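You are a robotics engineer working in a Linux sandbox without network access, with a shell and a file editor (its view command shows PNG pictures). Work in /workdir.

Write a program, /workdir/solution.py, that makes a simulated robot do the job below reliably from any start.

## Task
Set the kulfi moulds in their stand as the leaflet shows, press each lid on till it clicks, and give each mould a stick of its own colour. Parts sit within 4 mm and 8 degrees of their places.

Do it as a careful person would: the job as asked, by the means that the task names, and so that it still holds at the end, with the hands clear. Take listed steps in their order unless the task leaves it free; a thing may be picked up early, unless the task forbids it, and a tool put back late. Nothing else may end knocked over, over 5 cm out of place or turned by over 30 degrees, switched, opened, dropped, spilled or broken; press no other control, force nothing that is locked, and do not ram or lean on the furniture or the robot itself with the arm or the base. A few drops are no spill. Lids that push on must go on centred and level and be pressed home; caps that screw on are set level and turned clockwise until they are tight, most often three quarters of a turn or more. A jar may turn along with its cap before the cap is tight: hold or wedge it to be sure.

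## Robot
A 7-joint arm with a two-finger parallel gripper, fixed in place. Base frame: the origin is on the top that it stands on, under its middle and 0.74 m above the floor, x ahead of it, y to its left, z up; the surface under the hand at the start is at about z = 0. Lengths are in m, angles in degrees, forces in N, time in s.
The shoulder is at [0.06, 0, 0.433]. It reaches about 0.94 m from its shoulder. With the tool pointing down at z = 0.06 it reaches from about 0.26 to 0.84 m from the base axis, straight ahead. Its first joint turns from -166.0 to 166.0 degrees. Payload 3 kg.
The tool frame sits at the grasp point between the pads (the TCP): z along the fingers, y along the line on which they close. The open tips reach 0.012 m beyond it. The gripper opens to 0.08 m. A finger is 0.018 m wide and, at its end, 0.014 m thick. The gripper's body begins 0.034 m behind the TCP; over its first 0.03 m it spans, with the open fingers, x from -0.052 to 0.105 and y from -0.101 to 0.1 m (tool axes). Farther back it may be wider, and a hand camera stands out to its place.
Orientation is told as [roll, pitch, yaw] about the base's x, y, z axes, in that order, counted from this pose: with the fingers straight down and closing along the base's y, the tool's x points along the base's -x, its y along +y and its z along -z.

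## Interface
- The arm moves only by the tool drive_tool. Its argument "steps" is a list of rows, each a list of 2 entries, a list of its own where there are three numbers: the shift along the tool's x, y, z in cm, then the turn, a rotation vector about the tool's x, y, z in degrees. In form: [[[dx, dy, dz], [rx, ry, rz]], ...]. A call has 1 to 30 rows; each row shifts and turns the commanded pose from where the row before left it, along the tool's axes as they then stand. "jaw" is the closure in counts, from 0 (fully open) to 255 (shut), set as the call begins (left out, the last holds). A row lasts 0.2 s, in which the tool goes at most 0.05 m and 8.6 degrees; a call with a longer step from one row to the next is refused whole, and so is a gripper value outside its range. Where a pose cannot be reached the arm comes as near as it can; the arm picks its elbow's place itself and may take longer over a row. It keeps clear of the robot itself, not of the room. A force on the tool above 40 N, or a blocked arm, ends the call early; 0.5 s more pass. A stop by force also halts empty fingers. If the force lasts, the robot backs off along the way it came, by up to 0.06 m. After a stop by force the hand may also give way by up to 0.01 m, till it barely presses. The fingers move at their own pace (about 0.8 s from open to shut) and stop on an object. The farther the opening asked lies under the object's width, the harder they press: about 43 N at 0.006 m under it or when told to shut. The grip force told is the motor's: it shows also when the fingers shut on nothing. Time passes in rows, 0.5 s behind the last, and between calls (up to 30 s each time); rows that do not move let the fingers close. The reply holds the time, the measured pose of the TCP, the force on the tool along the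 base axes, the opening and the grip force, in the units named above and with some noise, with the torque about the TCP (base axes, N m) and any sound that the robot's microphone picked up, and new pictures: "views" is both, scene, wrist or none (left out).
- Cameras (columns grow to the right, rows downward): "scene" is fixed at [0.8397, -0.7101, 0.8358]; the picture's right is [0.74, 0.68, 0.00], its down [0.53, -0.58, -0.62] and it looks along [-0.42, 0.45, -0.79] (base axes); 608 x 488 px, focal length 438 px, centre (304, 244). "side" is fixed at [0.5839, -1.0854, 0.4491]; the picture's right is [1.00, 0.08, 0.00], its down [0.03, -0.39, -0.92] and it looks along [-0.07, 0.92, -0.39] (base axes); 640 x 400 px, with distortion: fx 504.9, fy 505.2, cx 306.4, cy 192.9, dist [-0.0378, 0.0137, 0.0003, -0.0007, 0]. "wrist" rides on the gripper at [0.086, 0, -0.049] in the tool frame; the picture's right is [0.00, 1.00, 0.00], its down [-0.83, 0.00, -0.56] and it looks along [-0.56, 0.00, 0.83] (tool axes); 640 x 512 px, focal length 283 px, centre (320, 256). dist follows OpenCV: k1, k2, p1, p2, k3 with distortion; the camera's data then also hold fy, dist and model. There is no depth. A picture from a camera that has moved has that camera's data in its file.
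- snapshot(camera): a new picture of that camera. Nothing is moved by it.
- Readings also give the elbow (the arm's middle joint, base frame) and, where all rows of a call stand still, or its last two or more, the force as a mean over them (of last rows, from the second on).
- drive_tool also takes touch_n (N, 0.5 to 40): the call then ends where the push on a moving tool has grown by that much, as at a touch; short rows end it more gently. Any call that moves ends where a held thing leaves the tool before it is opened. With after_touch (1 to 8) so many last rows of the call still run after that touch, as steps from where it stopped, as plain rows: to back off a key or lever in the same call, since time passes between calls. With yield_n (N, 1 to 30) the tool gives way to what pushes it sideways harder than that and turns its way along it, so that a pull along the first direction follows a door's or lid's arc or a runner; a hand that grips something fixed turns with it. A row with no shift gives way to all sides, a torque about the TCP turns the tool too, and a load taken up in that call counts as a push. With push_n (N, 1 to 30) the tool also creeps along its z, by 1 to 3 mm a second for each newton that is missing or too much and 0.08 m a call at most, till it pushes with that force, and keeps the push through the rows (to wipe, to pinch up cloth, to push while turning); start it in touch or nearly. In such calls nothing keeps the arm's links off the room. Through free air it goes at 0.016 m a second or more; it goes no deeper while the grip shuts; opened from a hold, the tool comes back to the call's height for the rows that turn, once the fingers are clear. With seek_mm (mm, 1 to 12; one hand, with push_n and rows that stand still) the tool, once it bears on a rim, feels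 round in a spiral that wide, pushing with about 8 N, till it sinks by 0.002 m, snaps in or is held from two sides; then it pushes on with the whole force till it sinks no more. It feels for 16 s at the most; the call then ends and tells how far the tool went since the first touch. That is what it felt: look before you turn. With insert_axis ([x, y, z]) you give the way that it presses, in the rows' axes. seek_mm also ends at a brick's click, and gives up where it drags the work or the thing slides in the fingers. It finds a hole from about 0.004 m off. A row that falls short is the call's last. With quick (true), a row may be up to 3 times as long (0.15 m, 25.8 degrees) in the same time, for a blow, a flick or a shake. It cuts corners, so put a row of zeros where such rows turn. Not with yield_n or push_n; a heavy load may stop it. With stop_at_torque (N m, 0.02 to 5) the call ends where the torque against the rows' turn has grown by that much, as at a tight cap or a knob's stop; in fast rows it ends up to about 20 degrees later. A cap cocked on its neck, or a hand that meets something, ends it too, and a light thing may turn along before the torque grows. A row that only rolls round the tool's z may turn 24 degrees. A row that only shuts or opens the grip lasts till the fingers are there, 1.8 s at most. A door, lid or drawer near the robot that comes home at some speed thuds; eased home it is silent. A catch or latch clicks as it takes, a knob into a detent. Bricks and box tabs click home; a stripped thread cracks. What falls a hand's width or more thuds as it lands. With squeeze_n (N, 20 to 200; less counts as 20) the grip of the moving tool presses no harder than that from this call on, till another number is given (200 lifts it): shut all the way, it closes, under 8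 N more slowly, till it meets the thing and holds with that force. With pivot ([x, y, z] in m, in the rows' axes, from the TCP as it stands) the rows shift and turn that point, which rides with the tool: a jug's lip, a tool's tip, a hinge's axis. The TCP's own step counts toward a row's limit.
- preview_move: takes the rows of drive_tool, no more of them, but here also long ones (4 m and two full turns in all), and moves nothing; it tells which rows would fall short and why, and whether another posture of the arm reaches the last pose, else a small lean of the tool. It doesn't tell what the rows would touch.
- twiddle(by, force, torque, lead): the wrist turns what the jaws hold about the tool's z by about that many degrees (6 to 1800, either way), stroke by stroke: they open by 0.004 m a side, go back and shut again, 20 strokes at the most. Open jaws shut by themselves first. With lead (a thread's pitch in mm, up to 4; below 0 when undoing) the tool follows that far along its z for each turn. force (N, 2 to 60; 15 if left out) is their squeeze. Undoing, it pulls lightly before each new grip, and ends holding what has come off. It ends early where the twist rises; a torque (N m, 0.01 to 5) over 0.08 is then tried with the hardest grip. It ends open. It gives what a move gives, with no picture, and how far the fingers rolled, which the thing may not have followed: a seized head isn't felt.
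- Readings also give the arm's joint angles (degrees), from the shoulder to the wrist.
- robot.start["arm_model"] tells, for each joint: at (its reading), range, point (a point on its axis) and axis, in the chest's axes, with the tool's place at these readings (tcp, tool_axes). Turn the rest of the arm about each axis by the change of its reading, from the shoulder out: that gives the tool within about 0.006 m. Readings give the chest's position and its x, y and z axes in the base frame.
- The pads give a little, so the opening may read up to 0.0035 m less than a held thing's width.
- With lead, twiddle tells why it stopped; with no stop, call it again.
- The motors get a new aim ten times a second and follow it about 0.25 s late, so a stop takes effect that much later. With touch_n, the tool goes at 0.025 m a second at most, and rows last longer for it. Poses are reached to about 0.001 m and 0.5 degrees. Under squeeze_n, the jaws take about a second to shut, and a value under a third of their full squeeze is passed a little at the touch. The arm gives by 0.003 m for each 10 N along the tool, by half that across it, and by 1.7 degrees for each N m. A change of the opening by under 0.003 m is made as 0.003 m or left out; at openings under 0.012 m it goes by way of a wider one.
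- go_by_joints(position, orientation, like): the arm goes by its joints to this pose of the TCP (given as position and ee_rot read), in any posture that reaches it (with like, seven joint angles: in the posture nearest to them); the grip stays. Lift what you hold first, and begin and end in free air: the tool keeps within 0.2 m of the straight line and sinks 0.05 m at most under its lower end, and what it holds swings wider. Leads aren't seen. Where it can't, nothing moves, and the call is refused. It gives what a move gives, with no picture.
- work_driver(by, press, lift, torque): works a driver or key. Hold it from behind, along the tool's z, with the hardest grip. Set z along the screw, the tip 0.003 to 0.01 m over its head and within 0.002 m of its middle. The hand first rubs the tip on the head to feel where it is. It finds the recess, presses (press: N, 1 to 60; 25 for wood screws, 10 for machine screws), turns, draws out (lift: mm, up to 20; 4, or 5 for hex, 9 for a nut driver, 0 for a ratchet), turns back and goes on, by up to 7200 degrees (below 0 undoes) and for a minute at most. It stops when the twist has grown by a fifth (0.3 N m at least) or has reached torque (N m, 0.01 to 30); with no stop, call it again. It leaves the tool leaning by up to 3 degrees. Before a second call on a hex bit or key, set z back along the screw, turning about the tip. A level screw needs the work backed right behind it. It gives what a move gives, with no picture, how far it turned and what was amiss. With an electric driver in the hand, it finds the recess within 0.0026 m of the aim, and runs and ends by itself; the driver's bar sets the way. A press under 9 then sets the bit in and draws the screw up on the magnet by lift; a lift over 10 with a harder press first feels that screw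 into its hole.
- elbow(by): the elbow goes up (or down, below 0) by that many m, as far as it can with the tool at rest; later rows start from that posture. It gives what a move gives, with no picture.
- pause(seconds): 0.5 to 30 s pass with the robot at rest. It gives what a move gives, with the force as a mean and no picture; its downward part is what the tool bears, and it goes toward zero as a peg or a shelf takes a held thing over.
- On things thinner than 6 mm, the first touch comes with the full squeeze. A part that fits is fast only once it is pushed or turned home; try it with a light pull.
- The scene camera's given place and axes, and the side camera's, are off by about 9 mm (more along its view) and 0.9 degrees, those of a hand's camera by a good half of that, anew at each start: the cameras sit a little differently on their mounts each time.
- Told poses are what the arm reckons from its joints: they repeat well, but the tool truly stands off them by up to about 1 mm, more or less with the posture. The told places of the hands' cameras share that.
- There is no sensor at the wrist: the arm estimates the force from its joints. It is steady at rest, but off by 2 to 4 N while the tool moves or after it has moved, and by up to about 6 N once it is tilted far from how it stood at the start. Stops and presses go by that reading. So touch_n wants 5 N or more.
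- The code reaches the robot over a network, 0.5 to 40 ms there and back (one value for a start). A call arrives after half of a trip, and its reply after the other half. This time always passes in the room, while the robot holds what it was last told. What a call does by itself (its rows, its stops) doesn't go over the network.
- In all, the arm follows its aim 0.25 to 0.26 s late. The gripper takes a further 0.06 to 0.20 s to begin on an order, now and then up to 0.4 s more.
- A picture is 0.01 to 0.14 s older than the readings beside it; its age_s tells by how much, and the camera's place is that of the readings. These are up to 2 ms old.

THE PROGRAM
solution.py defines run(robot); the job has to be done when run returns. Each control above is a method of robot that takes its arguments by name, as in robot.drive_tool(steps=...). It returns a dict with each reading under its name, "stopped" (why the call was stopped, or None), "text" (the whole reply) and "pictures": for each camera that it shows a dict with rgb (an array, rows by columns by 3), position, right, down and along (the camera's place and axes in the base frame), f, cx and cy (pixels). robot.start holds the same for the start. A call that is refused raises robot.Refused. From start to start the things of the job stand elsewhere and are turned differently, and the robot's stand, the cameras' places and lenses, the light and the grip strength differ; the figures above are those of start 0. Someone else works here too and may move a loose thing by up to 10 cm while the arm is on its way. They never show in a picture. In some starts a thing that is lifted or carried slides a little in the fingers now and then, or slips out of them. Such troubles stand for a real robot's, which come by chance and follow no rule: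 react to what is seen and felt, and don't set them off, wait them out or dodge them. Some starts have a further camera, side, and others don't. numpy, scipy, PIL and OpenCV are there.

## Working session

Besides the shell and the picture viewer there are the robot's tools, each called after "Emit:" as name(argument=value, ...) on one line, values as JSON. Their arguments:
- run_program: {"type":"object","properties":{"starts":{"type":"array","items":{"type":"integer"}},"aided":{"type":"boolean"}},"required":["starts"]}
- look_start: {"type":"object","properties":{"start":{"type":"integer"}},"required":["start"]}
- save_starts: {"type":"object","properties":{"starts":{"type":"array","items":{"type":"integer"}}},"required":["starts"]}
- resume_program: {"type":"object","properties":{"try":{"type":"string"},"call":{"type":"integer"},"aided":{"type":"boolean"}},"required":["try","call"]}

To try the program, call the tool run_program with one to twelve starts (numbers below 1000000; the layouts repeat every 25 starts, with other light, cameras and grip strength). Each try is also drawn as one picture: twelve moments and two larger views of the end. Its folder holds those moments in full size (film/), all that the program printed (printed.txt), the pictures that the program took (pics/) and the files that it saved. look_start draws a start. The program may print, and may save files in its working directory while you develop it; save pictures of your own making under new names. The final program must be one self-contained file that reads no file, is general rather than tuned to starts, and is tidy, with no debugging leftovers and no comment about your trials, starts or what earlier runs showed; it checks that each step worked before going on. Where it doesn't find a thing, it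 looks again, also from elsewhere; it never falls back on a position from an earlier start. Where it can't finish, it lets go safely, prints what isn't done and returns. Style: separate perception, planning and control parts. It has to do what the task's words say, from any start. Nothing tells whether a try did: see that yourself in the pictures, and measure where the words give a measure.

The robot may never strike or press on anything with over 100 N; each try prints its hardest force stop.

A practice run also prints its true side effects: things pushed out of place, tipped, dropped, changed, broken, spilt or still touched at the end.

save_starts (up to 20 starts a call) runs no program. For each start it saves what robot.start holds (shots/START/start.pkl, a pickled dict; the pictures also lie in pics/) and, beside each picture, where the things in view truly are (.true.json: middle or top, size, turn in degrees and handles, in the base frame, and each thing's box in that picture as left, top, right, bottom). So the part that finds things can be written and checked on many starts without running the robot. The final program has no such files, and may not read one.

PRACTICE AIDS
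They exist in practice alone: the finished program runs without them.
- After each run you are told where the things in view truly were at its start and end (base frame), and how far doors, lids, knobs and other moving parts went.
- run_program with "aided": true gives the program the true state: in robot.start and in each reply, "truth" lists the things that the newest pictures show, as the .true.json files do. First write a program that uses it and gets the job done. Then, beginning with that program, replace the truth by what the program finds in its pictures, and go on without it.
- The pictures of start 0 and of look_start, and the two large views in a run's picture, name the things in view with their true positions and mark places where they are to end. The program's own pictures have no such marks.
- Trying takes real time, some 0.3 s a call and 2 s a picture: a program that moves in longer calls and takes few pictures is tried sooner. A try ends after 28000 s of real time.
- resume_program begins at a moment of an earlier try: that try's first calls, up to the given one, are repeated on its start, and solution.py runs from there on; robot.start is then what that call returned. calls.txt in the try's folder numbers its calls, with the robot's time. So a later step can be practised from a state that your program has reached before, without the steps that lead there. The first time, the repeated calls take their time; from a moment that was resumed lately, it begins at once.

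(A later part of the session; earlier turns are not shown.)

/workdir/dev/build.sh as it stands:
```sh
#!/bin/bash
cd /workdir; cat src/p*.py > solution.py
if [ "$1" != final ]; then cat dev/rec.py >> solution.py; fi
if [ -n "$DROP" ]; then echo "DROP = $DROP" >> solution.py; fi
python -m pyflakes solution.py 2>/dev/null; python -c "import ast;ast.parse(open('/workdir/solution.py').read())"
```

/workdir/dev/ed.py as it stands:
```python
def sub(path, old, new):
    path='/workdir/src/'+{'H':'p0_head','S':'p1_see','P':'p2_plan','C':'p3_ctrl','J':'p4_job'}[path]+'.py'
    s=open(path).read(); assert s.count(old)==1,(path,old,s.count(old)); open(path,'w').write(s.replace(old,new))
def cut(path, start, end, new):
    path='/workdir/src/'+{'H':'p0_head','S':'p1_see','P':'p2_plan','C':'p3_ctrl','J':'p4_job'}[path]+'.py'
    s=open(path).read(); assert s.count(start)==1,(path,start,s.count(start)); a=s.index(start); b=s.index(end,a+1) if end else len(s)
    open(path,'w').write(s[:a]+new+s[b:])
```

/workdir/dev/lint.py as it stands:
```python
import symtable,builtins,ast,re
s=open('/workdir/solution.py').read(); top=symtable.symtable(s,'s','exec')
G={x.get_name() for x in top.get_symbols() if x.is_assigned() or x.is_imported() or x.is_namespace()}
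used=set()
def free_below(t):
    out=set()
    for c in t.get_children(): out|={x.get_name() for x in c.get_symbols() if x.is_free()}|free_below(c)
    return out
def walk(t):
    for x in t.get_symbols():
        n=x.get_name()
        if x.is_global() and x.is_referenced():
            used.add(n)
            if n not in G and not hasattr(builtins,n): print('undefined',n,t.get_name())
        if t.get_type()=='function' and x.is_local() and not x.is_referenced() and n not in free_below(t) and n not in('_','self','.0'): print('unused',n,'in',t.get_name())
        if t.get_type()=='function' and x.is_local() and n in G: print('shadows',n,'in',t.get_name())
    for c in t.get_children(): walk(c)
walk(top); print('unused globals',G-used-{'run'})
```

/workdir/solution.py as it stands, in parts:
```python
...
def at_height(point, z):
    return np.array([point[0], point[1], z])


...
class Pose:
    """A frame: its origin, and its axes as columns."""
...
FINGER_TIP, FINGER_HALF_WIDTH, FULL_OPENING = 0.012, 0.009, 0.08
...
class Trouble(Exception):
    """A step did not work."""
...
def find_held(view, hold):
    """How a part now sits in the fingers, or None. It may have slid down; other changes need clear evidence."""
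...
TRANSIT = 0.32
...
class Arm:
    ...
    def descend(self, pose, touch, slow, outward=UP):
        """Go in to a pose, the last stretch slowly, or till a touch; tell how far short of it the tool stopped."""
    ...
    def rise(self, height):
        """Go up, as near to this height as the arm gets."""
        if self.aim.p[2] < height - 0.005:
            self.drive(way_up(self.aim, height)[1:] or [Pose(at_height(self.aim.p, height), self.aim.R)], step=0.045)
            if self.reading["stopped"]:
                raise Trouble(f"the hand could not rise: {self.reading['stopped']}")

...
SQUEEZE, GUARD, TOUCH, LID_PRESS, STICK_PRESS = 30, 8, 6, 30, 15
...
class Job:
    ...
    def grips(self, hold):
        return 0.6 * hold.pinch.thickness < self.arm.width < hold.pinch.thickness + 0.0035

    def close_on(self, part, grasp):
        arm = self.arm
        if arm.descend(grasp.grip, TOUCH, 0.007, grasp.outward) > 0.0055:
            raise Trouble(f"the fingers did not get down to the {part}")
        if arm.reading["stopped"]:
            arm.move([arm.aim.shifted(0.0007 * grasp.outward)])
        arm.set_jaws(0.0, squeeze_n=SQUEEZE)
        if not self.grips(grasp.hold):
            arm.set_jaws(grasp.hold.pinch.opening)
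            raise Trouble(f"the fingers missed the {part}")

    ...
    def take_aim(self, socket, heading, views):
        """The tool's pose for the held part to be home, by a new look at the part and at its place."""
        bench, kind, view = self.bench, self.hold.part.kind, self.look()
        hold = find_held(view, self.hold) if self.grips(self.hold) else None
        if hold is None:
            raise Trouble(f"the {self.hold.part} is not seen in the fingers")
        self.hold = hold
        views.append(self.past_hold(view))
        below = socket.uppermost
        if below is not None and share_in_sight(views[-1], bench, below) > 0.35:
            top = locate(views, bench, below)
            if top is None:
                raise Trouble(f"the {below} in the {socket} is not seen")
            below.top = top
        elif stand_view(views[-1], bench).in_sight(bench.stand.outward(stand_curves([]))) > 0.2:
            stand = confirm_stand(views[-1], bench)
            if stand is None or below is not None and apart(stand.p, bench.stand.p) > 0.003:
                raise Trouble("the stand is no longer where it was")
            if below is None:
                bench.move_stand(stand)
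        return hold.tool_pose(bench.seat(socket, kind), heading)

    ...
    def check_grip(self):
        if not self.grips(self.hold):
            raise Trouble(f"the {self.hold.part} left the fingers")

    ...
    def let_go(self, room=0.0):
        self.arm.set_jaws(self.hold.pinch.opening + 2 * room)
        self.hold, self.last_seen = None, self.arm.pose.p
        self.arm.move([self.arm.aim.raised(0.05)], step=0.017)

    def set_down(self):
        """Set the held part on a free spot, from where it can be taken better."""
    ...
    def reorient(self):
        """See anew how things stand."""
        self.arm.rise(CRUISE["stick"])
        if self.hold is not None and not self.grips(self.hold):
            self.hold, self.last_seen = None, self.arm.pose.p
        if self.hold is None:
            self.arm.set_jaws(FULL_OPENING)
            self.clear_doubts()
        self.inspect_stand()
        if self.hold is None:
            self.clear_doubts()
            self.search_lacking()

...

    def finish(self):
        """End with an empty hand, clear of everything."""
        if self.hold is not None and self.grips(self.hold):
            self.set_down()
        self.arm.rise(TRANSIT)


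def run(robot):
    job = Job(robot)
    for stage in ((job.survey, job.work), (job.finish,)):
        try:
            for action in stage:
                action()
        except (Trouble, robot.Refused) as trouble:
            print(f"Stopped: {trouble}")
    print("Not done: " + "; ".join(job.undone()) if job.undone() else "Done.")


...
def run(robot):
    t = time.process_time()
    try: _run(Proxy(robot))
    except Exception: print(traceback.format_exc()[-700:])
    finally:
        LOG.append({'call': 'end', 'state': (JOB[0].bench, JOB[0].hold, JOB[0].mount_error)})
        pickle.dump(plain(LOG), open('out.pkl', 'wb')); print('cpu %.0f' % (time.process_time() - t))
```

View /workdir/runs/030_start823/film.png

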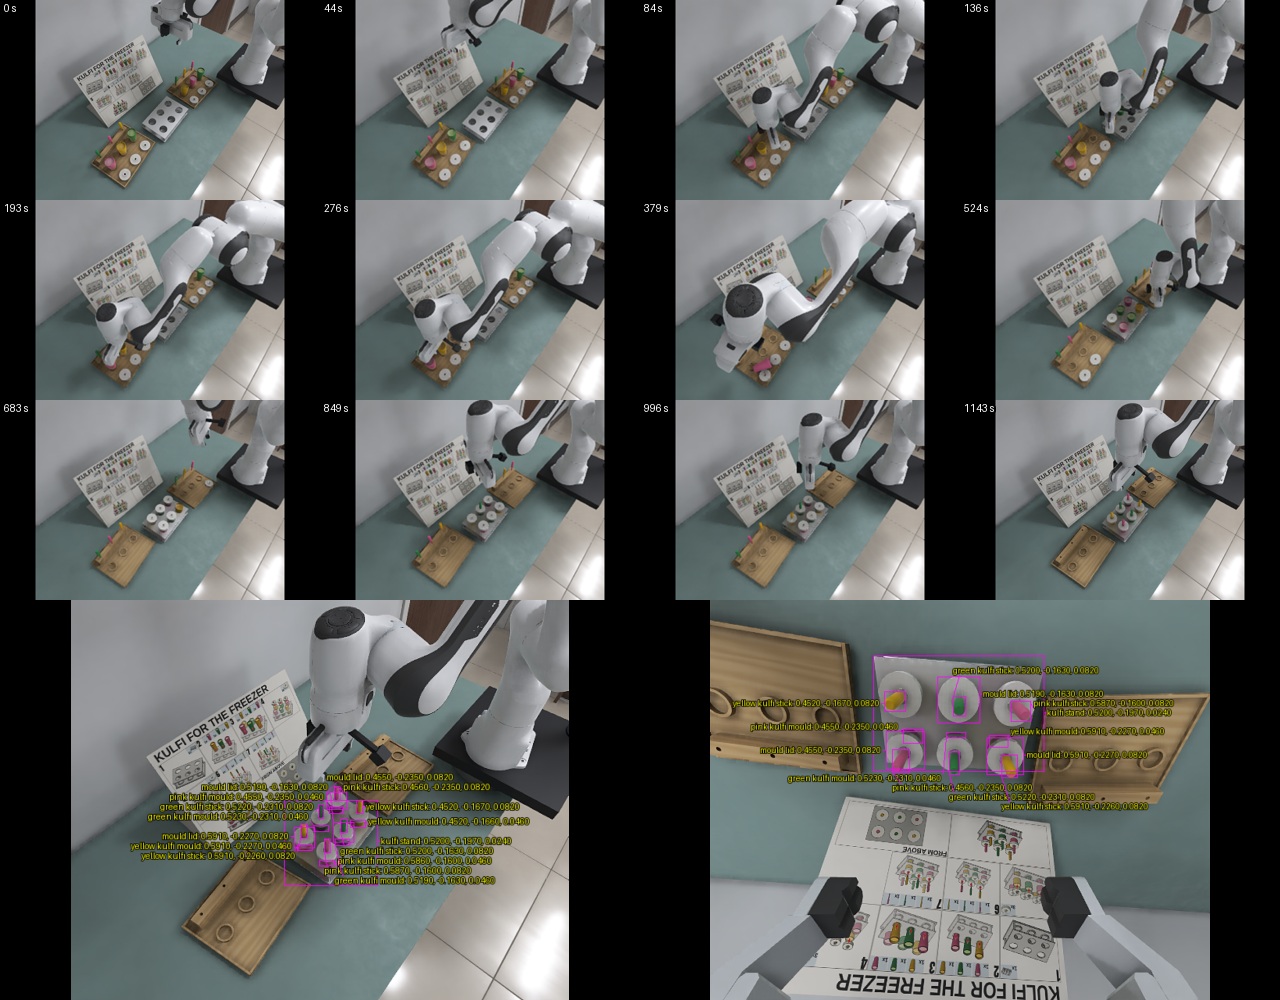

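```bash
cd /workdir/dev; python3 - <<'E'
from ed import *
cut('J','    def finish(self):','def run(robot):','''    def finish(self):
        """End with an empty hand, clear of everything; with no free spot, a held part is lowered where it is."""
        arm = self.arm
        with suppress(Trouble, arm.robot.Refused):
            if self.holding():
                self.set_down()
        if self.holding():
            arm.descend(Pose(at_height(arm.aim.p, FINGER_TIP), arm.aim.R), TOUCH, 0.012)
            self.let_go()
        arm.rise(TRANSIT)


''')
sub('J','''    def close_on(self, part, grasp):''','''    def holding(self):
        return self.hold is not None and self.grips(self.hold)

    def close_on(self, part, grasp):''')
sub('J','''        hold = find_held(view, self.hold) if self.grips(self.hold) else None''','''        hold = find_held(view, self.hold) if self.holding() else None''')
sub('J','''        if not self.grips(self.hold):
            raise Trouble(f"the {self.hold.part} left''','''        if not self.holding():
            raise Trouble(f"the {self.hold.part} left''')
sub('J','''        if self.hold is not None and not self.grips(self.hold):''','''        if self.hold is not None and not self.holding():''')
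E
cd ..; dev/build.sh final; python3 dev/lint.py | grep -v "^unused [a-z]* in\|^shadows"; awk 'length>120' solution.py; wc -l solution.py; grep -n "open(\|pickle\|truth\|import " solution.py; tail -28 solution.py; cp -r src bak/src_031
```

```text
unused globals set()
2095 solution.py
6:import copy
7:from collections import Counter
8:from contextlib import suppress
9:from dataclasses import dataclass, field, replace
10:from itertools import islice, product
12:import cv2
13:import numpy as np
14:from scipy.optimize import least_squares
15:from scipy.spatial.transform import Rotation
                unsure = False
            except (Trouble, self.arm.robot.Refused) as trouble:
                print(f"Looking again: {trouble}")
                unsure = True
            fruitless = 0 if len(self.undone()) < fewest else fruitless + 1
            fewest = min(fewest, len(self.undone()))

    def finish(self):
        """End with an empty hand, clear of everything; with no free spot, a held part is lowered where it is."""
        arm = self.arm
        with suppress(Trouble, arm.robot.Refused):
            if self.holding():
                self.set_down()
        if self.holding():
            arm.descend(Pose(at_height(arm.aim.p, FINGER_TIP), arm.aim.R), TOUCH, 0.012)
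            self.let_go()
        arm.rise(TRANSIT)


def run(robot):
    job = Job(robot)
    for stage in ((job.survey, job.work), (job.finish,)):
        try:
            for action in stage:
                action()
        except (Trouble, robot.Refused) as trouble:
            print(f"Stopped: {trouble}")
    print("Not done: " + "; ".join(job.undone()) if job.undone() else "Done.")
```

Emit:
run_program(starts=[1000,1001,1002,1003,1004,1005,1006,1007,1008,1009,1012,1020])

```text
start 1000: the program ran to its end; ended at 1203 s after 681 calls; force stops 0; side effects: none; picture: runs/031_start1000/film.png
truly, at the start (base frame, m): kulfi stand middle [0.474, -0.279, 0.024], turned -41.0 degrees; yellow kulfi mould middle [0.323, -0.066, 0.046], turned -38.0 degrees; yellow kulfi stick middle [0.423, -0.065, 0.06], turned -38.0 degrees; green kulfi mould middle [0.385, -0.114, 0.046], turned -38.0 degrees; green kulfi stick middle [0.3, 0.031, 0.06], turned -38.0 degrees; pink kulfi mould middle [0.262, -0.018, 0.046], turned -38.0 degrees; pink kulfi stick middle [0.36, -0.018, 0.06], turned -38.0 degrees; pink kulfi mould middle [0.689, -0.444, 0.046], turned -50.0 degrees; pink kulfi stick middle [0.786, -0.465, 0.06], turned -50.0 degrees; green kulfi mould middle [0.739, -0.504, 0.046], turned -50.0 degrees; green kulfi stick middle [0.686, -0.344, 0.06], turned -50.0 degrees; yellow kulfi mould middle [0.639, -0.384, 0.046], turned -50.0 degrees; yellow kulfi stick middle [0.737, -0.404, 0.06], turned -50.0 degrees; mould lid middle [0.219, -0.074, 0.016], turned -38.0 degrees; mould lid middle [0.28, -0.122, 0.016], turned -38.0 degrees; mould lid middle [0.342, -0.169, 0.016], turned -38.0 degrees
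truly, at the end (base frame, m): kulfi stand middle [0.474, -0.279, 0.024], turned -41.0 degrees; yellow kulfi mould middle [0.504, -0.35, 0.046], turned 16.0 degrees; yellow kulfi stick middle [0.444, -0.21, 0.082], turned -35.0 degrees; green kulfi mould middle [0.496, -0.254, 0.046], turned -69.0 degrees; green kulfi stick middle [0.452, -0.305, 0.082], turned 28.0 degrees; pink kulfi mould middle [0.4, -0.261, 0.046], turned -48.0 degrees; pink kulfi stick middle [0.548, -0.298, 0.082], turned -45.0 degrees; pink kulfi mould middle [0.548, -0.298, 0.046], turned -66.0 degrees; pink kulfi stick middle [0.401, -0.261, 0.082], turned 63.0 degrees; green kulfi mould middle [0.452, -0.305, 0.046], turned 82.0 degrees; green kulfi stick middle [0.496, -0.254, 0.082], turned -55.0 degrees; yellow kulfi mould middle [0.444, -0.21, 0.046], turned -48.0 degrees; yellow kulfi stick middle [0.504, -0.35, 0.082], turned -49.0 degrees; mould lid middle [0.504, -0.35, 0.082], turned -61.0 degrees; mould lid middle [0.4, -0.261, 0.082], turned -62.0 degrees; mould lid middle [0.496, -0.254, 0.082], turned -39.0 degrees
Looking again: a move fell short: stopped in row 3: the held thing left the tool; the commanded pose is now the measured one
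Looking again: a move fell short: stopped in row 3: the held thing left the tool; the commanded pose is now the measured one
Looking again: a move fell short: stopped in row 4: the held thing left the tool; the commanded pose is now the measured one
Done.

start 1001: the program ran to its end; ended at 881 s after 533 calls; force stops 0; side effects: none; picture: runs/031_start1001/film.png
truly, at the start (base frame, m): kulfi stand middle [0.506, 0.234, 0.024], turned -136.0 degrees; yellow kulfi mould middle [0.71, 0.387, 0.046], turned -139.0 degrees; yellow kulfi stick middle [0.692, 0.289, 0.06], turned -139.0 degrees; green kulfi mould middle [0.651, 0.336, 0.046], turned -139.0 degrees; green kulfi stick middle [0.81, 0.391, 0.06], turned -139.0 degrees; pink kulfi mould middle [0.769, 0.438, 0.046], turned -139.0 degrees; pink kulfi stick middle [0.75, 0.341, 0.06], turned -139.0 degrees; pink kulfi mould middle [0.357, 0.028, 0.046], turned -137.0 degrees; pink kulfi stick middle [0.342, -0.07, 0.06], turned -137.0 degrees; green kulfi mould middle [0.3, -0.026, 0.046], turned -137.0 degrees; green kulfi stick middle [0.456, 0.036, 0.06], turned -137.0 degrees; yellow kulfi mould middle [0.414, 0.081, 0.046], turned -137.0 degrees; yellow kulfi stick middle [0.399, -0.018, 0.06], turned -137.0 degrees; mould lid middle [0.723, 0.491, 0.016], turned -139.0 degrees; mould lid middle [0.664, 0.44, 0.016], turned -139.0 degrees; mould lid middle [0.605, 0.389, 0.016], turned -139.0 degrees
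truly, at the end (base frame, m): kulfi stand middle [0.506, 0.234, 0.024], turned -136.0 degrees; yellow kulfi mould middle [0.433, 0.212, 0.046], turned -134.0 degrees; yellow kulfi stick middle [0.578, 0.257, 0.082], turned -135.0 degrees; green kulfi mould middle [0.53, 0.21, 0.046], turned -135.0 degrees; green kulfi stick middle [0.483, 0.259, 0.082], turned -157.0 degrees; pink kulfi mould middle [0.532, 0.306, 0.046], turned -158.0 degrees; pink kulfi stick middle [0.532, 0.307, 0.082], turned -143.0 degrees; pink kulfi mould middle [0.481, 0.162, 0.046], turned -113.0 degrees; pink kulfi stick middle [0.481, 0.162, 0.082], turned -131.0 degrees; green kulfi mould middle [0.483, 0.259, 0.046], turned -143.0 degrees; green kulfi stick middle [0.53, 0.21, 0.082], turned -141.0 degrees; yellow kulfi mould middle [0.578, 0.257, 0.046], turned -134.0 degrees; yellow kulfi stick middle [0.433, 0.212, 0.082], turned -135.0 degrees; mould lid middle [0.483, 0.259, 0.082], turned 37.0 degrees; mould lid middle [0.481, 0.162, 0.082], turned -163.0 degrees; mould lid middle [0.578, 0.257, 0.082], turned -149.0 degrees
Looking again: a move fell short: stopped in row 3: the held thing left the tool; the commanded pose is now the measured one
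Done.

start 1002: the program ran to its end; ended at 958 s after 565 calls; force stops 0; side effects: none; picture: runs/031_start1002/film.png
truly, at the start (base frame, m): kulfi stand middle [0.529, -0.242, 0.024], turned -172.0 degrees; yellow kulfi mould middle [0.782, -0.233, 0.046], turned -180.0 degrees; yellow kulfi stick middle [0.705, -0.296, 0.06], turned -180.0 degrees; green kulfi mould middle [0.704, -0.233, 0.046], turned -180.0 degrees; green kulfi stick middle [0.861, -0.295, 0.06], turned -180.0 degrees; pink kulfi mould middle [0.86, -0.233, 0.046], turned -180.0 degrees; pink kulfi stick middle [0.783, -0.294, 0.06], turned -180.0 degrees; pink kulfi mould middle [0.263, -0.231, 0.046], turned 171.0 degrees; pink kulfi stick middle [0.177, -0.279, 0.06], turned 171.0 degrees; green kulfi mould middle [0.186, -0.219, 0.046], turned 171.0 degrees; green kulfi stick middle [0.33, -0.305, 0.06], turned 171.0 degrees; yellow kulfi mould middle [0.34, -0.244, 0.046], turned 171.0 degrees; yellow kulfi stick middle [0.253, -0.293, 0.06], turned 171.0 degrees; mould lid middle [0.86, -0.163, 0.016], turned -180.0 degrees; mould lid middle [0.782, -0.163, 0.016], turned -180.0 degrees; mould lid middle [0.704, -0.163, 0.016], turned -180.0 degrees
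truly, at the end (base frame, m): kulfi stand middle [0.529, -0.242, 0.024], turned -172.0 degrees; yellow kulfi mould middle [0.457, -0.217, 0.046], turned 179.0 degrees; yellow kulfi stick middle [0.458, -0.217, 0.082], turned 177.0 degrees; green kulfi mould middle [0.534, -0.276, 0.046], turned 180.0 degrees; green kulfi stick middle [0.526, -0.207, 0.082], turned 158.0 degrees; pink kulfi mould middle [0.593, -0.199, 0.046], turned 166.0 degrees; pink kulfi stick middle [0.593, -0.199, 0.082], turned -178.0 degrees; pink kulfi mould middle [0.466, -0.285, 0.046], turned 134.0 degrees; pink kulfi stick middle [0.466, -0.285, 0.082], turned 173.0 degrees; green kulfi mould middle [0.526, -0.207, 0.046], turned -180.0 degrees; green kulfi stick middle [0.534, -0.276, 0.082], turned 167.0 degrees; yellow kulfi mould middle [0.601, -0.266, 0.046], turned -70.0 degrees; yellow kulfi stick middle [0.601, -0.267, 0.082], turned 170.0 degrees; mould lid middle [0.526, -0.207, 0.082], turned -176.0 degrees; mould lid middle [0.466, -0.285, 0.082], turned 159.0 degrees; mould lid middle [0.601, -0.266, 0.082], turned 178.0 degrees
Looking again: a move fell short: stopped in row 3: the held thing left the tool; the commanded pose is now the measured one
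Done.

start 1003: the program ran to its end; ended at 944 s after 564 calls; force stops 0; side effects: none; picture: runs/031_start1003/film.png
truly, at the start (base frame, m): kulfi stand middle [0.523, 0.186, 0.024], turned 4.0 degrees; yellow kulfi mould middle [0.27, 0.191, 0.046], turned 0.0 degrees; yellow kulfi stick middle [0.348, 0.253, 0.06], turned 0.0 degrees; green kulfi mould middle [0.348, 0.191, 0.046], turned 0.0 degrees; green kulfi stick middle [0.192, 0.253, 0.06], turned 0.0 degrees; pink kulfi mould middle [0.192, 0.191, 0.046], turned 0.0 degrees; pink kulfi stick middle [0.27, 0.252, 0.06], turned 0.0 degrees; pink kulfi mould middle [0.814, 0.186, 0.046], turned 4.0 degrees; pink kulfi stick middle [0.888, 0.252, 0.06], turned 4.0 degrees; green kulfi mould middle [0.892, 0.192, 0.046], turned 4.0 degrees; green kulfi stick middle [0.732, 0.243, 0.06], turned 4.0 degrees; yellow kulfi mould middle [0.736, 0.181, 0.046], turned 4.0 degrees; yellow kulfi stick middle [0.81, 0.248, 0.06], turned 4.0 degrees; mould lid middle [0.192, 0.121, 0.016], turned 0.0 degrees; mould lid middle [0.27, 0.121, 0.016], turned 0.0 degrees; mould lid middle [0.348, 0.121, 0.016], turned 0.0 degrees
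truly, at the end (base frame, m): kulfi stand middle [0.523, 0.186, 0.024], turned 4.0 degrees; yellow kulfi mould middle [0.593, 0.156, 0.046], turned 2.0 degrees; yellow kulfi stick middle [0.453, 0.216, 0.082], turned -3.0 degrees; green kulfi mould middle [0.521, 0.22, 0.046], turned 1.0 degrees; green kulfi stick middle [0.525, 0.152, 0.082], turned 5.0 degrees; pink kulfi mould middle [0.457, 0.148, 0.046], turned -14.0 degrees; pink kulfi stick middle [0.589, 0.224, 0.082], turned 1.0 degrees; pink kulfi mould middle [0.589, 0.224, 0.046], turned -27.0 degrees; pink kulfi stick middle [0.457, 0.148, 0.082], turned 178.0 degrees; green kulfi mould middle [0.525, 0.152, 0.046], turned 131.0 degrees; green kulfi stick middle [0.521, 0.22, 0.082], turned -3.0 degrees; yellow kulfi mould middle [0.453, 0.216, 0.046], turned 8.0 degrees; yellow kulfi stick middle [0.593, 0.156, 0.082], turned 1.0 degrees; mould lid middle [0.593, 0.156, 0.082], turned 22.0 degrees; mould lid middle [0.457, 0.148, 0.082], turned -17.0 degrees; mould lid middle [0.521, 0.22, 0.082], turned -18.0 degrees
Looking again: a move fell short: stopped in row 4: the held thing left the tool; the commanded pose is now the measured one
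Looking again: a move fell short: stopped in row 4: the held thing left the tool; the commanded pose is now the measured one
Done.

start 1004: the program ran to its end; ended at 812 s after 497 calls; force stops 0; side effects: none; picture: runs/031_start1004/film.png
truly, at the start (base frame, m): kulfi stand middle [0.523, 0.196, 0.024], turned 9.0 degrees; yellow kulfi mould middle [0.26, 0.179, 0.046], turned 4.0 degrees; yellow kulfi stick middle [0.334, 0.246, 0.06], turned 4.0 degrees; green kulfi mould middle [0.338, 0.184, 0.046], turned 4.0 degrees; green kulfi stick middle [0.178, 0.235, 0.06], turned 4.0 degrees; pink kulfi mould middle [0.182, 0.173, 0.046], turned 4.0 degrees; pink kulfi stick middle [0.256, 0.239, 0.06], turned 4.0 degrees; pink kulfi mould middle [0.814, 0.172, 0.046], turned -18.0 degrees; pink kulfi stick middle [0.907, 0.206, 0.06], turned -18.0 degrees; green kulfi mould middle [0.888, 0.148, 0.046], turned -18.0 degrees; green kulfi stick middle [0.759, 0.255, 0.06], turned -18.0 degrees; yellow kulfi mould middle [0.74, 0.196, 0.046], turned -18.0 degrees; yellow kulfi stick middle [0.833, 0.231, 0.06], turned -18.0 degrees; mould lid middle [0.187, 0.103, 0.016], turned 4.0 degrees; mould lid middle [0.265, 0.109, 0.016], turned 4.0 degrees; mould lid middle [0.343, 0.114, 0.016], turned 4.0 degrees
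truly, at the end (base frame, m): kulfi stand middle [0.523, 0.196, 0.024], turned 9.0 degrees; yellow kulfi mould middle [0.596, 0.173, 0.046], turned 2.0 degrees; yellow kulfi stick middle [0.452, 0.219, 0.082], turned 1.0 degrees; green kulfi mould middle [0.519, 0.229, 0.046], turned 2.0 degrees; green kulfi stick middle [0.529, 0.163, 0.082], turned 1.0 degrees; pink kulfi mould middle [0.463, 0.151, 0.046], turned -19.0 degrees; pink kulfi stick middle [0.585, 0.241, 0.082], turned 7.0 degrees; pink kulfi mould middle [0.585, 0.24, 0.046], turned -17.0 degrees; pink kulfi stick middle [0.463, 0.151, 0.082], turned 68.0 degrees; green kulfi mould middle [0.529, 0.162, 0.046], turned 33.0 degrees; green kulfi stick middle [0.519, 0.229, 0.082], turned -22.0 degrees; yellow kulfi mould middle [0.452, 0.219, 0.046], turned -14.0 degrees; yellow kulfi stick middle [0.597, 0.173, 0.082], turned -17.0 degrees; mould lid middle [0.596, 0.173, 0.082], turned 41.0 degrees; mould lid middle [0.463, 0.151, 0.082], turned -22.0 degrees; mould lid middle [0.519, 0.229, 0.082], turned -29.0 degrees
Done.

start 1005: the program ran to its end; ended at 874 s after 541 calls; force stops 0; side effects: none; picture: runs/031_start1005/film.png
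truly, at the start (base frame, m): kulfi stand middle [0.532, 0.203, 0.024], turned -133.0 degrees; yellow kulfi mould middle [0.695, 0.385, 0.046], turned -135.0 degrees; yellow kulfi stick middle [0.684, 0.285, 0.06], turned -135.0 degrees; green kulfi mould middle [0.64, 0.329, 0.046], turned -135.0 degrees; green kulfi stick middle [0.794, 0.396, 0.06], turned -135.0 degrees; pink kulfi mould middle [0.75, 0.44, 0.046], turned -135.0 degrees; pink kulfi stick middle [0.738, 0.342, 0.06], turned -135.0 degrees; pink kulfi mould middle [0.333, 0.011, 0.046], turned -127.0 degrees; pink kulfi stick middle [0.335, -0.088, 0.06], turned -127.0 degrees; green kulfi mould middle [0.286, -0.051, 0.046], turned -127.0 degrees; green kulfi stick middle [0.43, 0.035, 0.06], turned -127.0 degrees; yellow kulfi mould middle [0.381, 0.073, 0.046], turned -127.0 degrees; yellow kulfi stick middle [0.383, -0.027, 0.06], turned -127.0 degrees; mould lid middle [0.7, 0.489, 0.016], turned -135.0 degrees; mould lid middle [0.645, 0.434, 0.016], turned -135.0 degrees; mould lid middle [0.59, 0.379, 0.016], turned -135.0 degrees
truly, at the end (base frame, m): kulfi stand middle [0.532, 0.203, 0.024], turned -133.0 degrees; yellow kulfi mould middle [0.461, 0.177, 0.046], turned -136.0 degrees; yellow kulfi stick middle [0.605, 0.229, 0.082], turned -136.0 degrees; green kulfi mould middle [0.558, 0.18, 0.046], turned -135.0 degrees; green kulfi stick middle [0.507, 0.225, 0.082], turned -157.0 degrees; pink kulfi mould middle [0.553, 0.276, 0.046], turned -147.0 degrees; pink kulfi stick middle [0.554, 0.276, 0.082], turned -133.0 degrees; pink kulfi mould middle [0.511, 0.13, 0.046], turned -101.0 degrees; pink kulfi stick middle [0.512, 0.13, 0.082], turned -125.0 degrees; green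 kulfi mould middle [0.507, 0.225, 0.046], turned -128.0 degrees; green kulfi stick middle [0.558, 0.179, 0.082], turned -123.0 degrees; yellow kulfi mould middle [0.604, 0.23, 0.046], turned -108.0 degrees; yellow kulfi stick middle [0.461, 0.177, 0.082], turned -128.0 degrees; mould lid middle [0.553, 0.276, 0.082], turned -145.0 degrees; mould lid middle [0.558, 0.18, 0.082], turned -169.0 degrees; mould lid middle [0.604, 0.23, 0.082], turned -138.0 degrees
Looking again: a move fell short: stopped in row 3: the held thing left the tool; the commanded pose is now the measured one
Done.

start 1006: the program ran to its end; ended at 805 s after 498 calls; force stops 0; side effects: none; picture: runs/031_start1006/film.png
truly, at the start (base frame, m): kulfi stand middle [0.499, 0.249, 0.024], turned -133.0 degrees; yellow kulfi mould middle [0.709, 0.391, 0.046], turned -133.0 degrees; yellow kulfi stick middle [0.702, 0.292, 0.06], turned -133.0 degrees; green kulfi mould middle [0.656, 0.334, 0.046], turned -133.0 degrees; green kulfi stick middle [0.807, 0.407, 0.06], turned -133.0 degrees; pink kulfi mould middle [0.762, 0.449, 0.046], turned -133.0 degrees; pink kulfi stick middle [0.754, 0.35, 0.06], turned -133.0 degrees; pink kulfi mould middle [0.361, 0.017, 0.046], turned -135.0 degrees; pink kulfi stick middle [0.349, -0.082, 0.06], turned -135.0 degrees; green kulfi mould middle [0.305, -0.038, 0.046], turned -135.0 degrees; green kulfi stick middle [0.46, 0.028, 0.06], turned -135.0 degrees; yellow kulfi mould middle [0.416, 0.072, 0.046], turned -135.0 degrees; yellow kulfi stick middle [0.404, -0.027, 0.06], turned -135.0 degrees; mould lid middle [0.71, 0.496, 0.016], turned -133.0 degrees; mould lid middle [0.657, 0.438, 0.016], turned -133.0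 degrees; mould lid middle [0.605, 0.381, 0.016], turned -133.0 degrees
truly, at the end (base frame, m): kulfi stand middle [0.499, 0.249, 0.024], turned -133.0 degrees; yellow kulfi mould middle [0.429, 0.223, 0.046], turned -132.0 degrees; yellow kulfi stick middle [0.429, 0.222, 0.082], turned -135.0 degrees; green kulfi mould middle [0.525, 0.226, 0.046], turned -136.0 degrees; green kulfi stick middle [0.474, 0.273, 0.082], turned -136.0 degrees; pink kulfi mould middle [0.521, 0.323, 0.046], turned -151.0 degrees; pink kulfi stick middle [0.521, 0.322, 0.082], turned -134.0 degrees; pink kulfi mould middle [0.478, 0.176, 0.046], turned -99.0 degrees; pink kulfi stick middle [0.479, 0.175, 0.082], turned -135.0 degrees; green kulfi mould middle [0.474, 0.273, 0.046], turned -133.0 degrees; green kulfi stick middle [0.525, 0.226, 0.082], turned -134.0 degrees; yellow kulfi mould middle [0.571, 0.276, 0.046], turned -138.0 degrees; yellow kulfi stick middle [0.572, 0.276, 0.082], turned -132.0 degrees; mould lid middle [0.474, 0.273, 0.082], turned -136.0 degrees; mould lid middle [0.478, 0.176, 0.082], turned -164.0 degrees; mould lid middle [0.571, 0.276, 0.082], turned -129.0 degrees
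Done.

start 1007: the program ran to its end; ended at 1017 s after 606 calls; force stops 0; side effects: none; picture: runs/031_start1007/film.png
truly, at the start (base frame, m): kulfi stand middle [0.462, -0.28, 0.024], turned -37.0 degrees; yellow kulfi mould middle [0.324, -0.047, 0.046], turned -47.0 degrees; yellow kulfi stick middle [0.422, -0.062, 0.06], turned -47.0 degrees; green kulfi mould middle [0.377, -0.104, 0.046], turned -47.0 degrees; green kulfi stick middle [0.316, 0.052, 0.06], turned -47.0 degrees; pink kulfi mould middle [0.27, 0.01, 0.046], turned -47.0 degrees; pink kulfi stick middle [0.368, -0.006, 0.06], turned -47.0 degrees; pink kulfi mould middle [0.688, -0.442, 0.046], turned -62.0 degrees; pink kulfi stick middle [0.778, -0.482, 0.06], turned -62.0 degrees; green kulfi mould middle [0.724, -0.511, 0.046], turned -62.0 degrees; green kulfi stick middle [0.706, -0.344, 0.06], turned -62.0 degrees; yellow kulfi mould middle [0.651, -0.373, 0.046], turned -62.0 degrees; yellow kulfi stick middle [0.742, -0.413, 0.06], turned -62.0 degrees; mould lid middle [0.219, -0.038, 0.016], turned -47.0 degrees; mould lid middle [0.272, -0.095, 0.016], turned -47.0 degrees; mould lid middle [0.326, -0.152, 0.016], turned -47.0 degrees
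truly, at the end (base frame, m): kulfi stand middle [0.462, -0.28, 0.024], turned -37.0 degrees; yellow kulfi mould middle [0.496, -0.348, 0.046], turned -48.0 degrees; yellow kulfi stick middle [0.429, -0.212, 0.082], turned -46.0 degrees; green kulfi mould middle [0.483, -0.254, 0.046], turned -57.0 degrees; green kulfi stick middle [0.442, -0.307, 0.082], turned -44.0 degrees; pink kulfi mould middle [0.387, -0.267, 0.046], turned -135.0 degrees; pink kulfi stick middle [0.537, -0.294, 0.082], turned -48.0 degrees; pink kulfi mould middle [0.537, -0.294, 0.046], turned -67.0 degrees; pink kulfi stick middle [0.387, -0.266, 0.082], turned 74.0 degrees; green kulfi mould middle [0.441, -0.307, 0.046], turned 86.0 degrees; green kulfi stick middle [0.483, -0.254, 0.082], turned -62.0 degrees; yellow kulfi mould middle [0.429, -0.212, 0.046], turned -60.0 degrees; yellow kulfi stick middle [0.497, -0.349, 0.082], turned -64.0 degrees; mould lid middle [0.496, -0.348, 0.082], turned -74.0 degrees; mould lid middle [0.387, -0.267, 0.082], turned -61.0 degrees; mould lid middle [0.483, -0.254, 0.082], turned -49.0 degrees
Looking again: a move fell short: stopped in row 3: the held thing left the tool; the commanded pose is now the measured one
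Looking again: the white lid is no longer where it was
Looking again: a move fell short: stopped in row 4: the held thing left the tool; the commanded pose is now the measured one
Done.

start 1008: the program ran to its end; ended at 842 s after 513 calls; force stops 0; side effects: none; picture: runs/031_start1008/film.png
truly, at the start (base frame, m): kulfi stand middle [0.52, 0.169, 0.024], turned -2.0 degrees; yellow kulfi mould middle [0.264, 0.189, 0.046], turned -3.0 degrees; yellow kulfi stick middle [0.345, 0.247, 0.06], turned -3.0 degrees; green kulfi mould middle [0.342, 0.185, 0.046], turned -3.0 degrees; green kulfi stick middle [0.189, 0.255, 0.06], turned -3.0 degrees; pink kulfi mould middle [0.186, 0.193, 0.046], turned -3.0 degrees; pink kulfi stick middle [0.267, 0.25, 0.06], turned -3.0 degrees; pink kulfi mould middle [0.802, 0.18, 0.046], turned 11.0 degrees; pink kulfi stick middle [0.867, 0.254, 0.06], turned 11.0 degrees; green kulfi mould middle [0.879, 0.194, 0.046], turned 11.0 degrees; green kulfi stick middle [0.714, 0.226, 0.06], turned 11.0 degrees; yellow kulfi mould middle [0.726, 0.165, 0.046], turned 11.0 degrees; yellow kulfi stick middle [0.791, 0.241, 0.06], turned 11.0 degrees; mould lid middle [0.183, 0.123, 0.016], turned -3.0 degrees; mould lid middle [0.261, 0.119, 0.016], turned -3.0 degrees; mould lid middle [0.339, 0.115, 0.016], turned -3.0 degrees
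truly, at the end (base frame, m): kulfi stand middle [0.52, 0.169, 0.024], turned -2.0 degrees; yellow kulfi mould middle [0.587, 0.133, 0.046], turned -1.0 degrees; yellow kulfi stick middle [0.453, 0.205, 0.082], turned -7.0 degrees; green kulfi mould middle [0.521, 0.202, 0.046], turned -24.0 degrees; green kulfi stick middle [0.519, 0.136, 0.082], turned 1.0 degrees; pink kulfi mould middle [0.451, 0.136, 0.046], turned 1.0 degrees; pink kulfi stick middle [0.589, 0.201, 0.082], turned -4.0 degrees; pink kulfi mould middle [0.589, 0.2, 0.046], turned -22.0 degrees; pink kulfi stick middle [0.451, 0.136, 0.082], turned 33.0 degrees; green kulfi mould middle [0.519, 0.135, 0.046], turned 125.0 degrees; green kulfi stick middle [0.521, 0.203, 0.082], turned 16.0 degrees; yellow kulfi mould middle [0.453, 0.204, 0.046], turned 2.0 degrees; yellow kulfi stick middle [0.587, 0.133, 0.082], turned 7.0 degrees; mould lid middle [0.587, 0.133, 0.082], turned 37.0 degrees; mould lid middle [0.451, 0.136, 0.082], turned -4.0 degrees; mould lid middle [0.521, 0.202, 0.082], turned -24.0 degrees
Looking again: the white lid is no longer where it was
Done.

start 1009: the program ran to its end; ended at 789 s after 485 calls; force stops 0; side effects: none; picture: runs/031_start1009/film.png
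truly, at the start (base frame, m): kulfi stand middle [0.539, 0.184, 0.024], turned 0.0 degrees; yellow kulfi mould middle [0.294, 0.206, 0.046], turned 0.0 degrees; yellow kulfi stick middle [0.372, 0.267, 0.06], turned 0.0 degrees; green kulfi mould middle [0.372, 0.205, 0.046], turned 0.0 degrees; green kulfi stick middle [0.216, 0.268, 0.06], turned 0.0 degrees; pink kulfi mould middle [0.216, 0.206, 0.046], turned 0.0 degrees; pink kulfi stick middle [0.294, 0.267, 0.06], turned 0.0 degrees; pink kulfi mould middle [0.801, 0.203, 0.046], turned 1.0 degrees; pink kulfi stick middle [0.878, 0.266, 0.06], turned 1.0 degrees; green kulfi mould middle [0.879, 0.205, 0.046], turned 1.0 degrees; green kulfi stick middle [0.722, 0.264, 0.06], turned 1.0 degrees; yellow kulfi mould middle [0.723, 0.202, 0.046], turned 1.0 degrees; yellow kulfi stick middle [0.8, 0.266, 0.06], turned 1.0 degrees; mould lid middle [0.215, 0.136, 0.016], turned 0.0 degrees; mould lid middle [0.293, 0.136, 0.016], turned 0.0 degrees; mould lid middle [0.371, 0.135, 0.016], turned 0.0 degrees
truly, at the end (base frame, m): kulfi stand middle [0.539, 0.185, 0.024], turned 0.0 degrees; yellow kulfi mould middle [0.607, 0.15, 0.046], turned 1.0 degrees; yellow kulfi stick middle [0.471, 0.219, 0.082], turned -3.0 degrees; green kulfi mould middle [0.54, 0.218, 0.046], turned 0.0 degrees; green kulfi stick middle [0.539, 0.151, 0.082], turned -1.0 degrees; pink kulfi mould middle [0.472, 0.15, 0.046], turned -5.0 degrees; pink kulfi stick middle [0.608, 0.219, 0.082], turned 2.0 degrees; pink kulfi mould middle [0.607, 0.219, 0.046], turned -22.0 degrees; pink kulfi stick middle [0.472, 0.149, 0.082], turned 101.0 degrees; green kulfi mould middle [0.539, 0.15, 0.046], turned 125.0 degrees; green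 kulfi stick middle [0.54, 0.218, 0.082], turned 2.0 degrees; yellow kulfi mould middle [0.472, 0.219, 0.046], turned 3.0 degrees; yellow kulfi stick middle [0.608, 0.151, 0.082], turned -5.0 degrees; mould lid middle [0.607, 0.15, 0.082], turned 9.0 degrees; mould lid middle [0.472, 0.15, 0.082], turned -24.0 degrees; mould lid middle [0.54, 0.218, 0.082], turned -21.0 degrees
Done.

start 1012: the program ran to its end; ended at 831 s after 512 calls; force stops 0; side effects: none; picture: runs/031_start1012/film.png
truly, at the start (base frame, m): kulfi stand middle [0.523, 0.168, 0.024], turned 3.0 degrees; yellow kulfi mould middle [0.259, 0.186, 0.046], turned -6.0 degrees; yellow kulfi stick middle [0.344, 0.239, 0.06], turned -6.0 degrees; green kulfi mould middle [0.337, 0.177, 0.046], turned -6.0 degrees; green kulfi stick middle [0.189, 0.256, 0.06], turned -6.0 degrees; pink kulfi mould middle [0.182, 0.195, 0.046], turned -6.0 degrees; pink kulfi stick middle [0.266, 0.247, 0.06], turned -6.0 degrees; pink kulfi mould middle [0.786, 0.182, 0.046], turned -5.0 degrees; pink kulfi stick middle [0.869, 0.236, 0.06], turned -5.0 degrees; green kulfi mould middle [0.864, 0.175, 0.046], turned -5.0 degrees; green kulfi stick middle [0.714, 0.25, 0.06], turned -5.0 degrees; yellow kulfi mould middle [0.709, 0.188, 0.046], turned -5.0 degrees; yellow kulfi stick middle [0.792, 0.244, 0.06], turned -5.0 degrees; mould lid middle [0.174, 0.125, 0.016], turned -6.0 degrees; mould lid middle [0.252, 0.116, 0.016], turned -6.0 degrees; mould lid middle [0.329, 0.108, 0.016], turned -6.0 degrees
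truly, at the end (base frame, m): kulfi stand middle [0.523, 0.168, 0.024], turned 3.0 degrees; yellow kulfi mould middle [0.594, 0.137, 0.046], turned -5.0 degrees; yellow kulfi stick middle [0.454, 0.2, 0.082], turned -11.0 degrees; green kulfi mould middle [0.523, 0.202, 0.046], turned -25.0 degrees; green kulfi stick middle [0.526, 0.135, 0.082], turned -3.0 degrees; pink kulfi mould middle [0.458, 0.131, 0.046], turned -15.0 degrees; pink kulfi stick middle [0.591, 0.206, 0.082], turned -4.0 degrees; pink kulfi mould middle [0.59, 0.206, 0.046], turned -27.0 degrees; pink kulfi stick middle [0.458, 0.131, 0.082], turned 3.0 degrees; green kulfi mould middle [0.526, 0.135, 0.046], turned -21.0 degrees; green kulfi stick middle [0.523, 0.203, 0.082], turned -1.0 degrees; yellow kulfi mould middle [0.454, 0.2, 0.046], turned -3.0 degrees; yellow kulfi stick middle [0.594, 0.137, 0.082], turned -11.0 degrees; mould lid middle [0.594, 0.137, 0.082], turned 29.0 degrees; mould lid middle [0.526, 0.135, 0.082], turned -2.0 degrees; mould lid middle [0.59, 0.206, 0.082], turned -17.0 degrees
Looking again: the white lid is no longer where it was
Done.

start 1020: the program ran to its end; ended at 871 s after 532 calls; force stops 0; side effects: none; picture: runs/031_start1020/film.png
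truly, at the start (base frame, m): kulfi stand middle [0.526, 0.145, 0.024], turned 5.0 degrees; yellow kulfi mould middle [0.254, 0.193, 0.046], turned -5.0 degrees; yellow kulfi stick middle [0.337, 0.248, 0.06], turned -5.0 degrees; green kulfi mould middle [0.331, 0.186, 0.046], turned -5.0 degrees; green kulfi stick middle [0.182, 0.262, 0.06], turned -5.0 degrees; pink kulfi mould middle [0.176, 0.2, 0.046], turned -5.0 degrees; pink kulfi stick middle [0.259, 0.254, 0.06], turned -5.0 degrees; pink kulfi mould middle [0.787, 0.176, 0.046], turned -5.0 degrees; pink kulfi stick middle [0.87, 0.231, 0.06], turned -5.0 degrees; green kulfi mould middle [0.864, 0.17, 0.046], turned -5.0 degrees; green kulfi stick middle [0.714, 0.244, 0.06], turned -5.0 degrees; yellow kulfi mould middle [0.709, 0.182, 0.046], turned -5.0 degrees; yellow kulfi stick middle [0.792, 0.238, 0.06], turned -5.0 degrees; mould lid middle [0.169, 0.13, 0.016], turned -5.0 degrees; mould lid middle [0.247, 0.123, 0.016], turned -5.0 degrees; mould lid middle [0.325, 0.116, 0.016], turned -5.0 degrees
truly, at the end (base frame, m): kulfi stand middle [0.526, 0.145, 0.024], turned 5.0 degrees; yellow kulfi mould middle [0.597, 0.116, 0.046], turned -9.0 degrees; yellow kulfi stick middle [0.457, 0.174, 0.082], turned -5.0 degrees; green kulfi mould middle [0.524, 0.179, 0.046], turned -18.0 degrees; green kulfi stick middle [0.529, 0.112, 0.082], turned -14.0 degrees; pink kulfi mould middle [0.462, 0.106, 0.046], turned -1.0 degrees; pink kulfi stick middle [0.592, 0.185, 0.082], turned -6.0 degrees; pink kulfi mould middle [0.592, 0.184, 0.046], turned -21.0 degrees; pink kulfi stick middle [0.462, 0.106, 0.082], turned 0.0 degrees; green kulfi mould middle [0.529, 0.111, 0.046], turned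 117.0 degrees; green kulfi stick middle [0.525, 0.18, 0.082], turned -4.0 degrees; yellow kulfi mould middle [0.457, 0.174, 0.046], turned -8.0 degrees; yellow kulfi stick middle [0.598, 0.117, 0.082], turned -3.0 degrees; mould lid middle [0.597, 0.116, 0.082], turned 35.0 degrees; mould lid middle [0.529, 0.111, 0.082], turned -5.0 degrees; mould lid middle [0.592, 0.184, 0.082], turned -23.0 degrees
Looking again: a move fell short: stopped in row 4: the held thing left the tool; the commanded pose is now the measured one
Done.
```

```bash
cd /workdir; cp solution.py bak/solution_031_final.py; ls runs/031_start1000; ls runs/031_start1000/pics | tail -3; for d in runs/031_*; do echo -n "${d#runs/031_start}: $(grep -c 'left the' $d/printed.txt) slips, $(grep -c 'no longer' $d/printed.txt) moved, $(wc -l < $d/printed.txt) lines; "; done; echo; grep -l -i "leant\|blocked" runs/031_*/*.txt; python3 - <<'E'
import glob,cv2,numpy as np
ims=[]
for d in sorted(glob.glob('/workdir/runs/031_*')):
    f=sorted(glob.glob(d+'/pics/*wrist.png'),key=lambda p:int(p.split('/')[-1].split('_')[0]))[-1]
    im=cv2.imread(f)[::-1,::-1][170:500,120:520].copy(); cv2.putText(im,d[-4:],(5,24),0,.8,(0,255,255),2); ims.append(im)
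cv2.imwrite('/workdir/view/end031.png',np.vstack([np.hstack(ims[i:i+4]) for i in (0,4,8)]))
E
```

```text
calls.txt
film
film.png
pics
printed.txt
solution.py
733_wrist.png
739_wrist.json
739_wrist.png
1000: 3 slips, 0 moved, 4 lines; 1001: 1 slips, 0 moved, 2 lines; 1002: 1 slips, 0 moved, 2 lines; 1003: 2 slips, 0 moved, 3 lines; 1004: 0 slips, 0 moved, 1 lines; 1005: 1 slips, 0 moved, 2 lines; 1006: 0 slips, 0 moved, 1 lines; 1007: 2 slips, 1 moved, 4 lines; 1008: 0 slips, 1 moved, 2 lines; 1009: 0 slips, 0 moved, 1 lines; 1012: 0 slips, 1 moved, 2 lines; 1020: 1 slips, 0 moved, 2 lines; 
```

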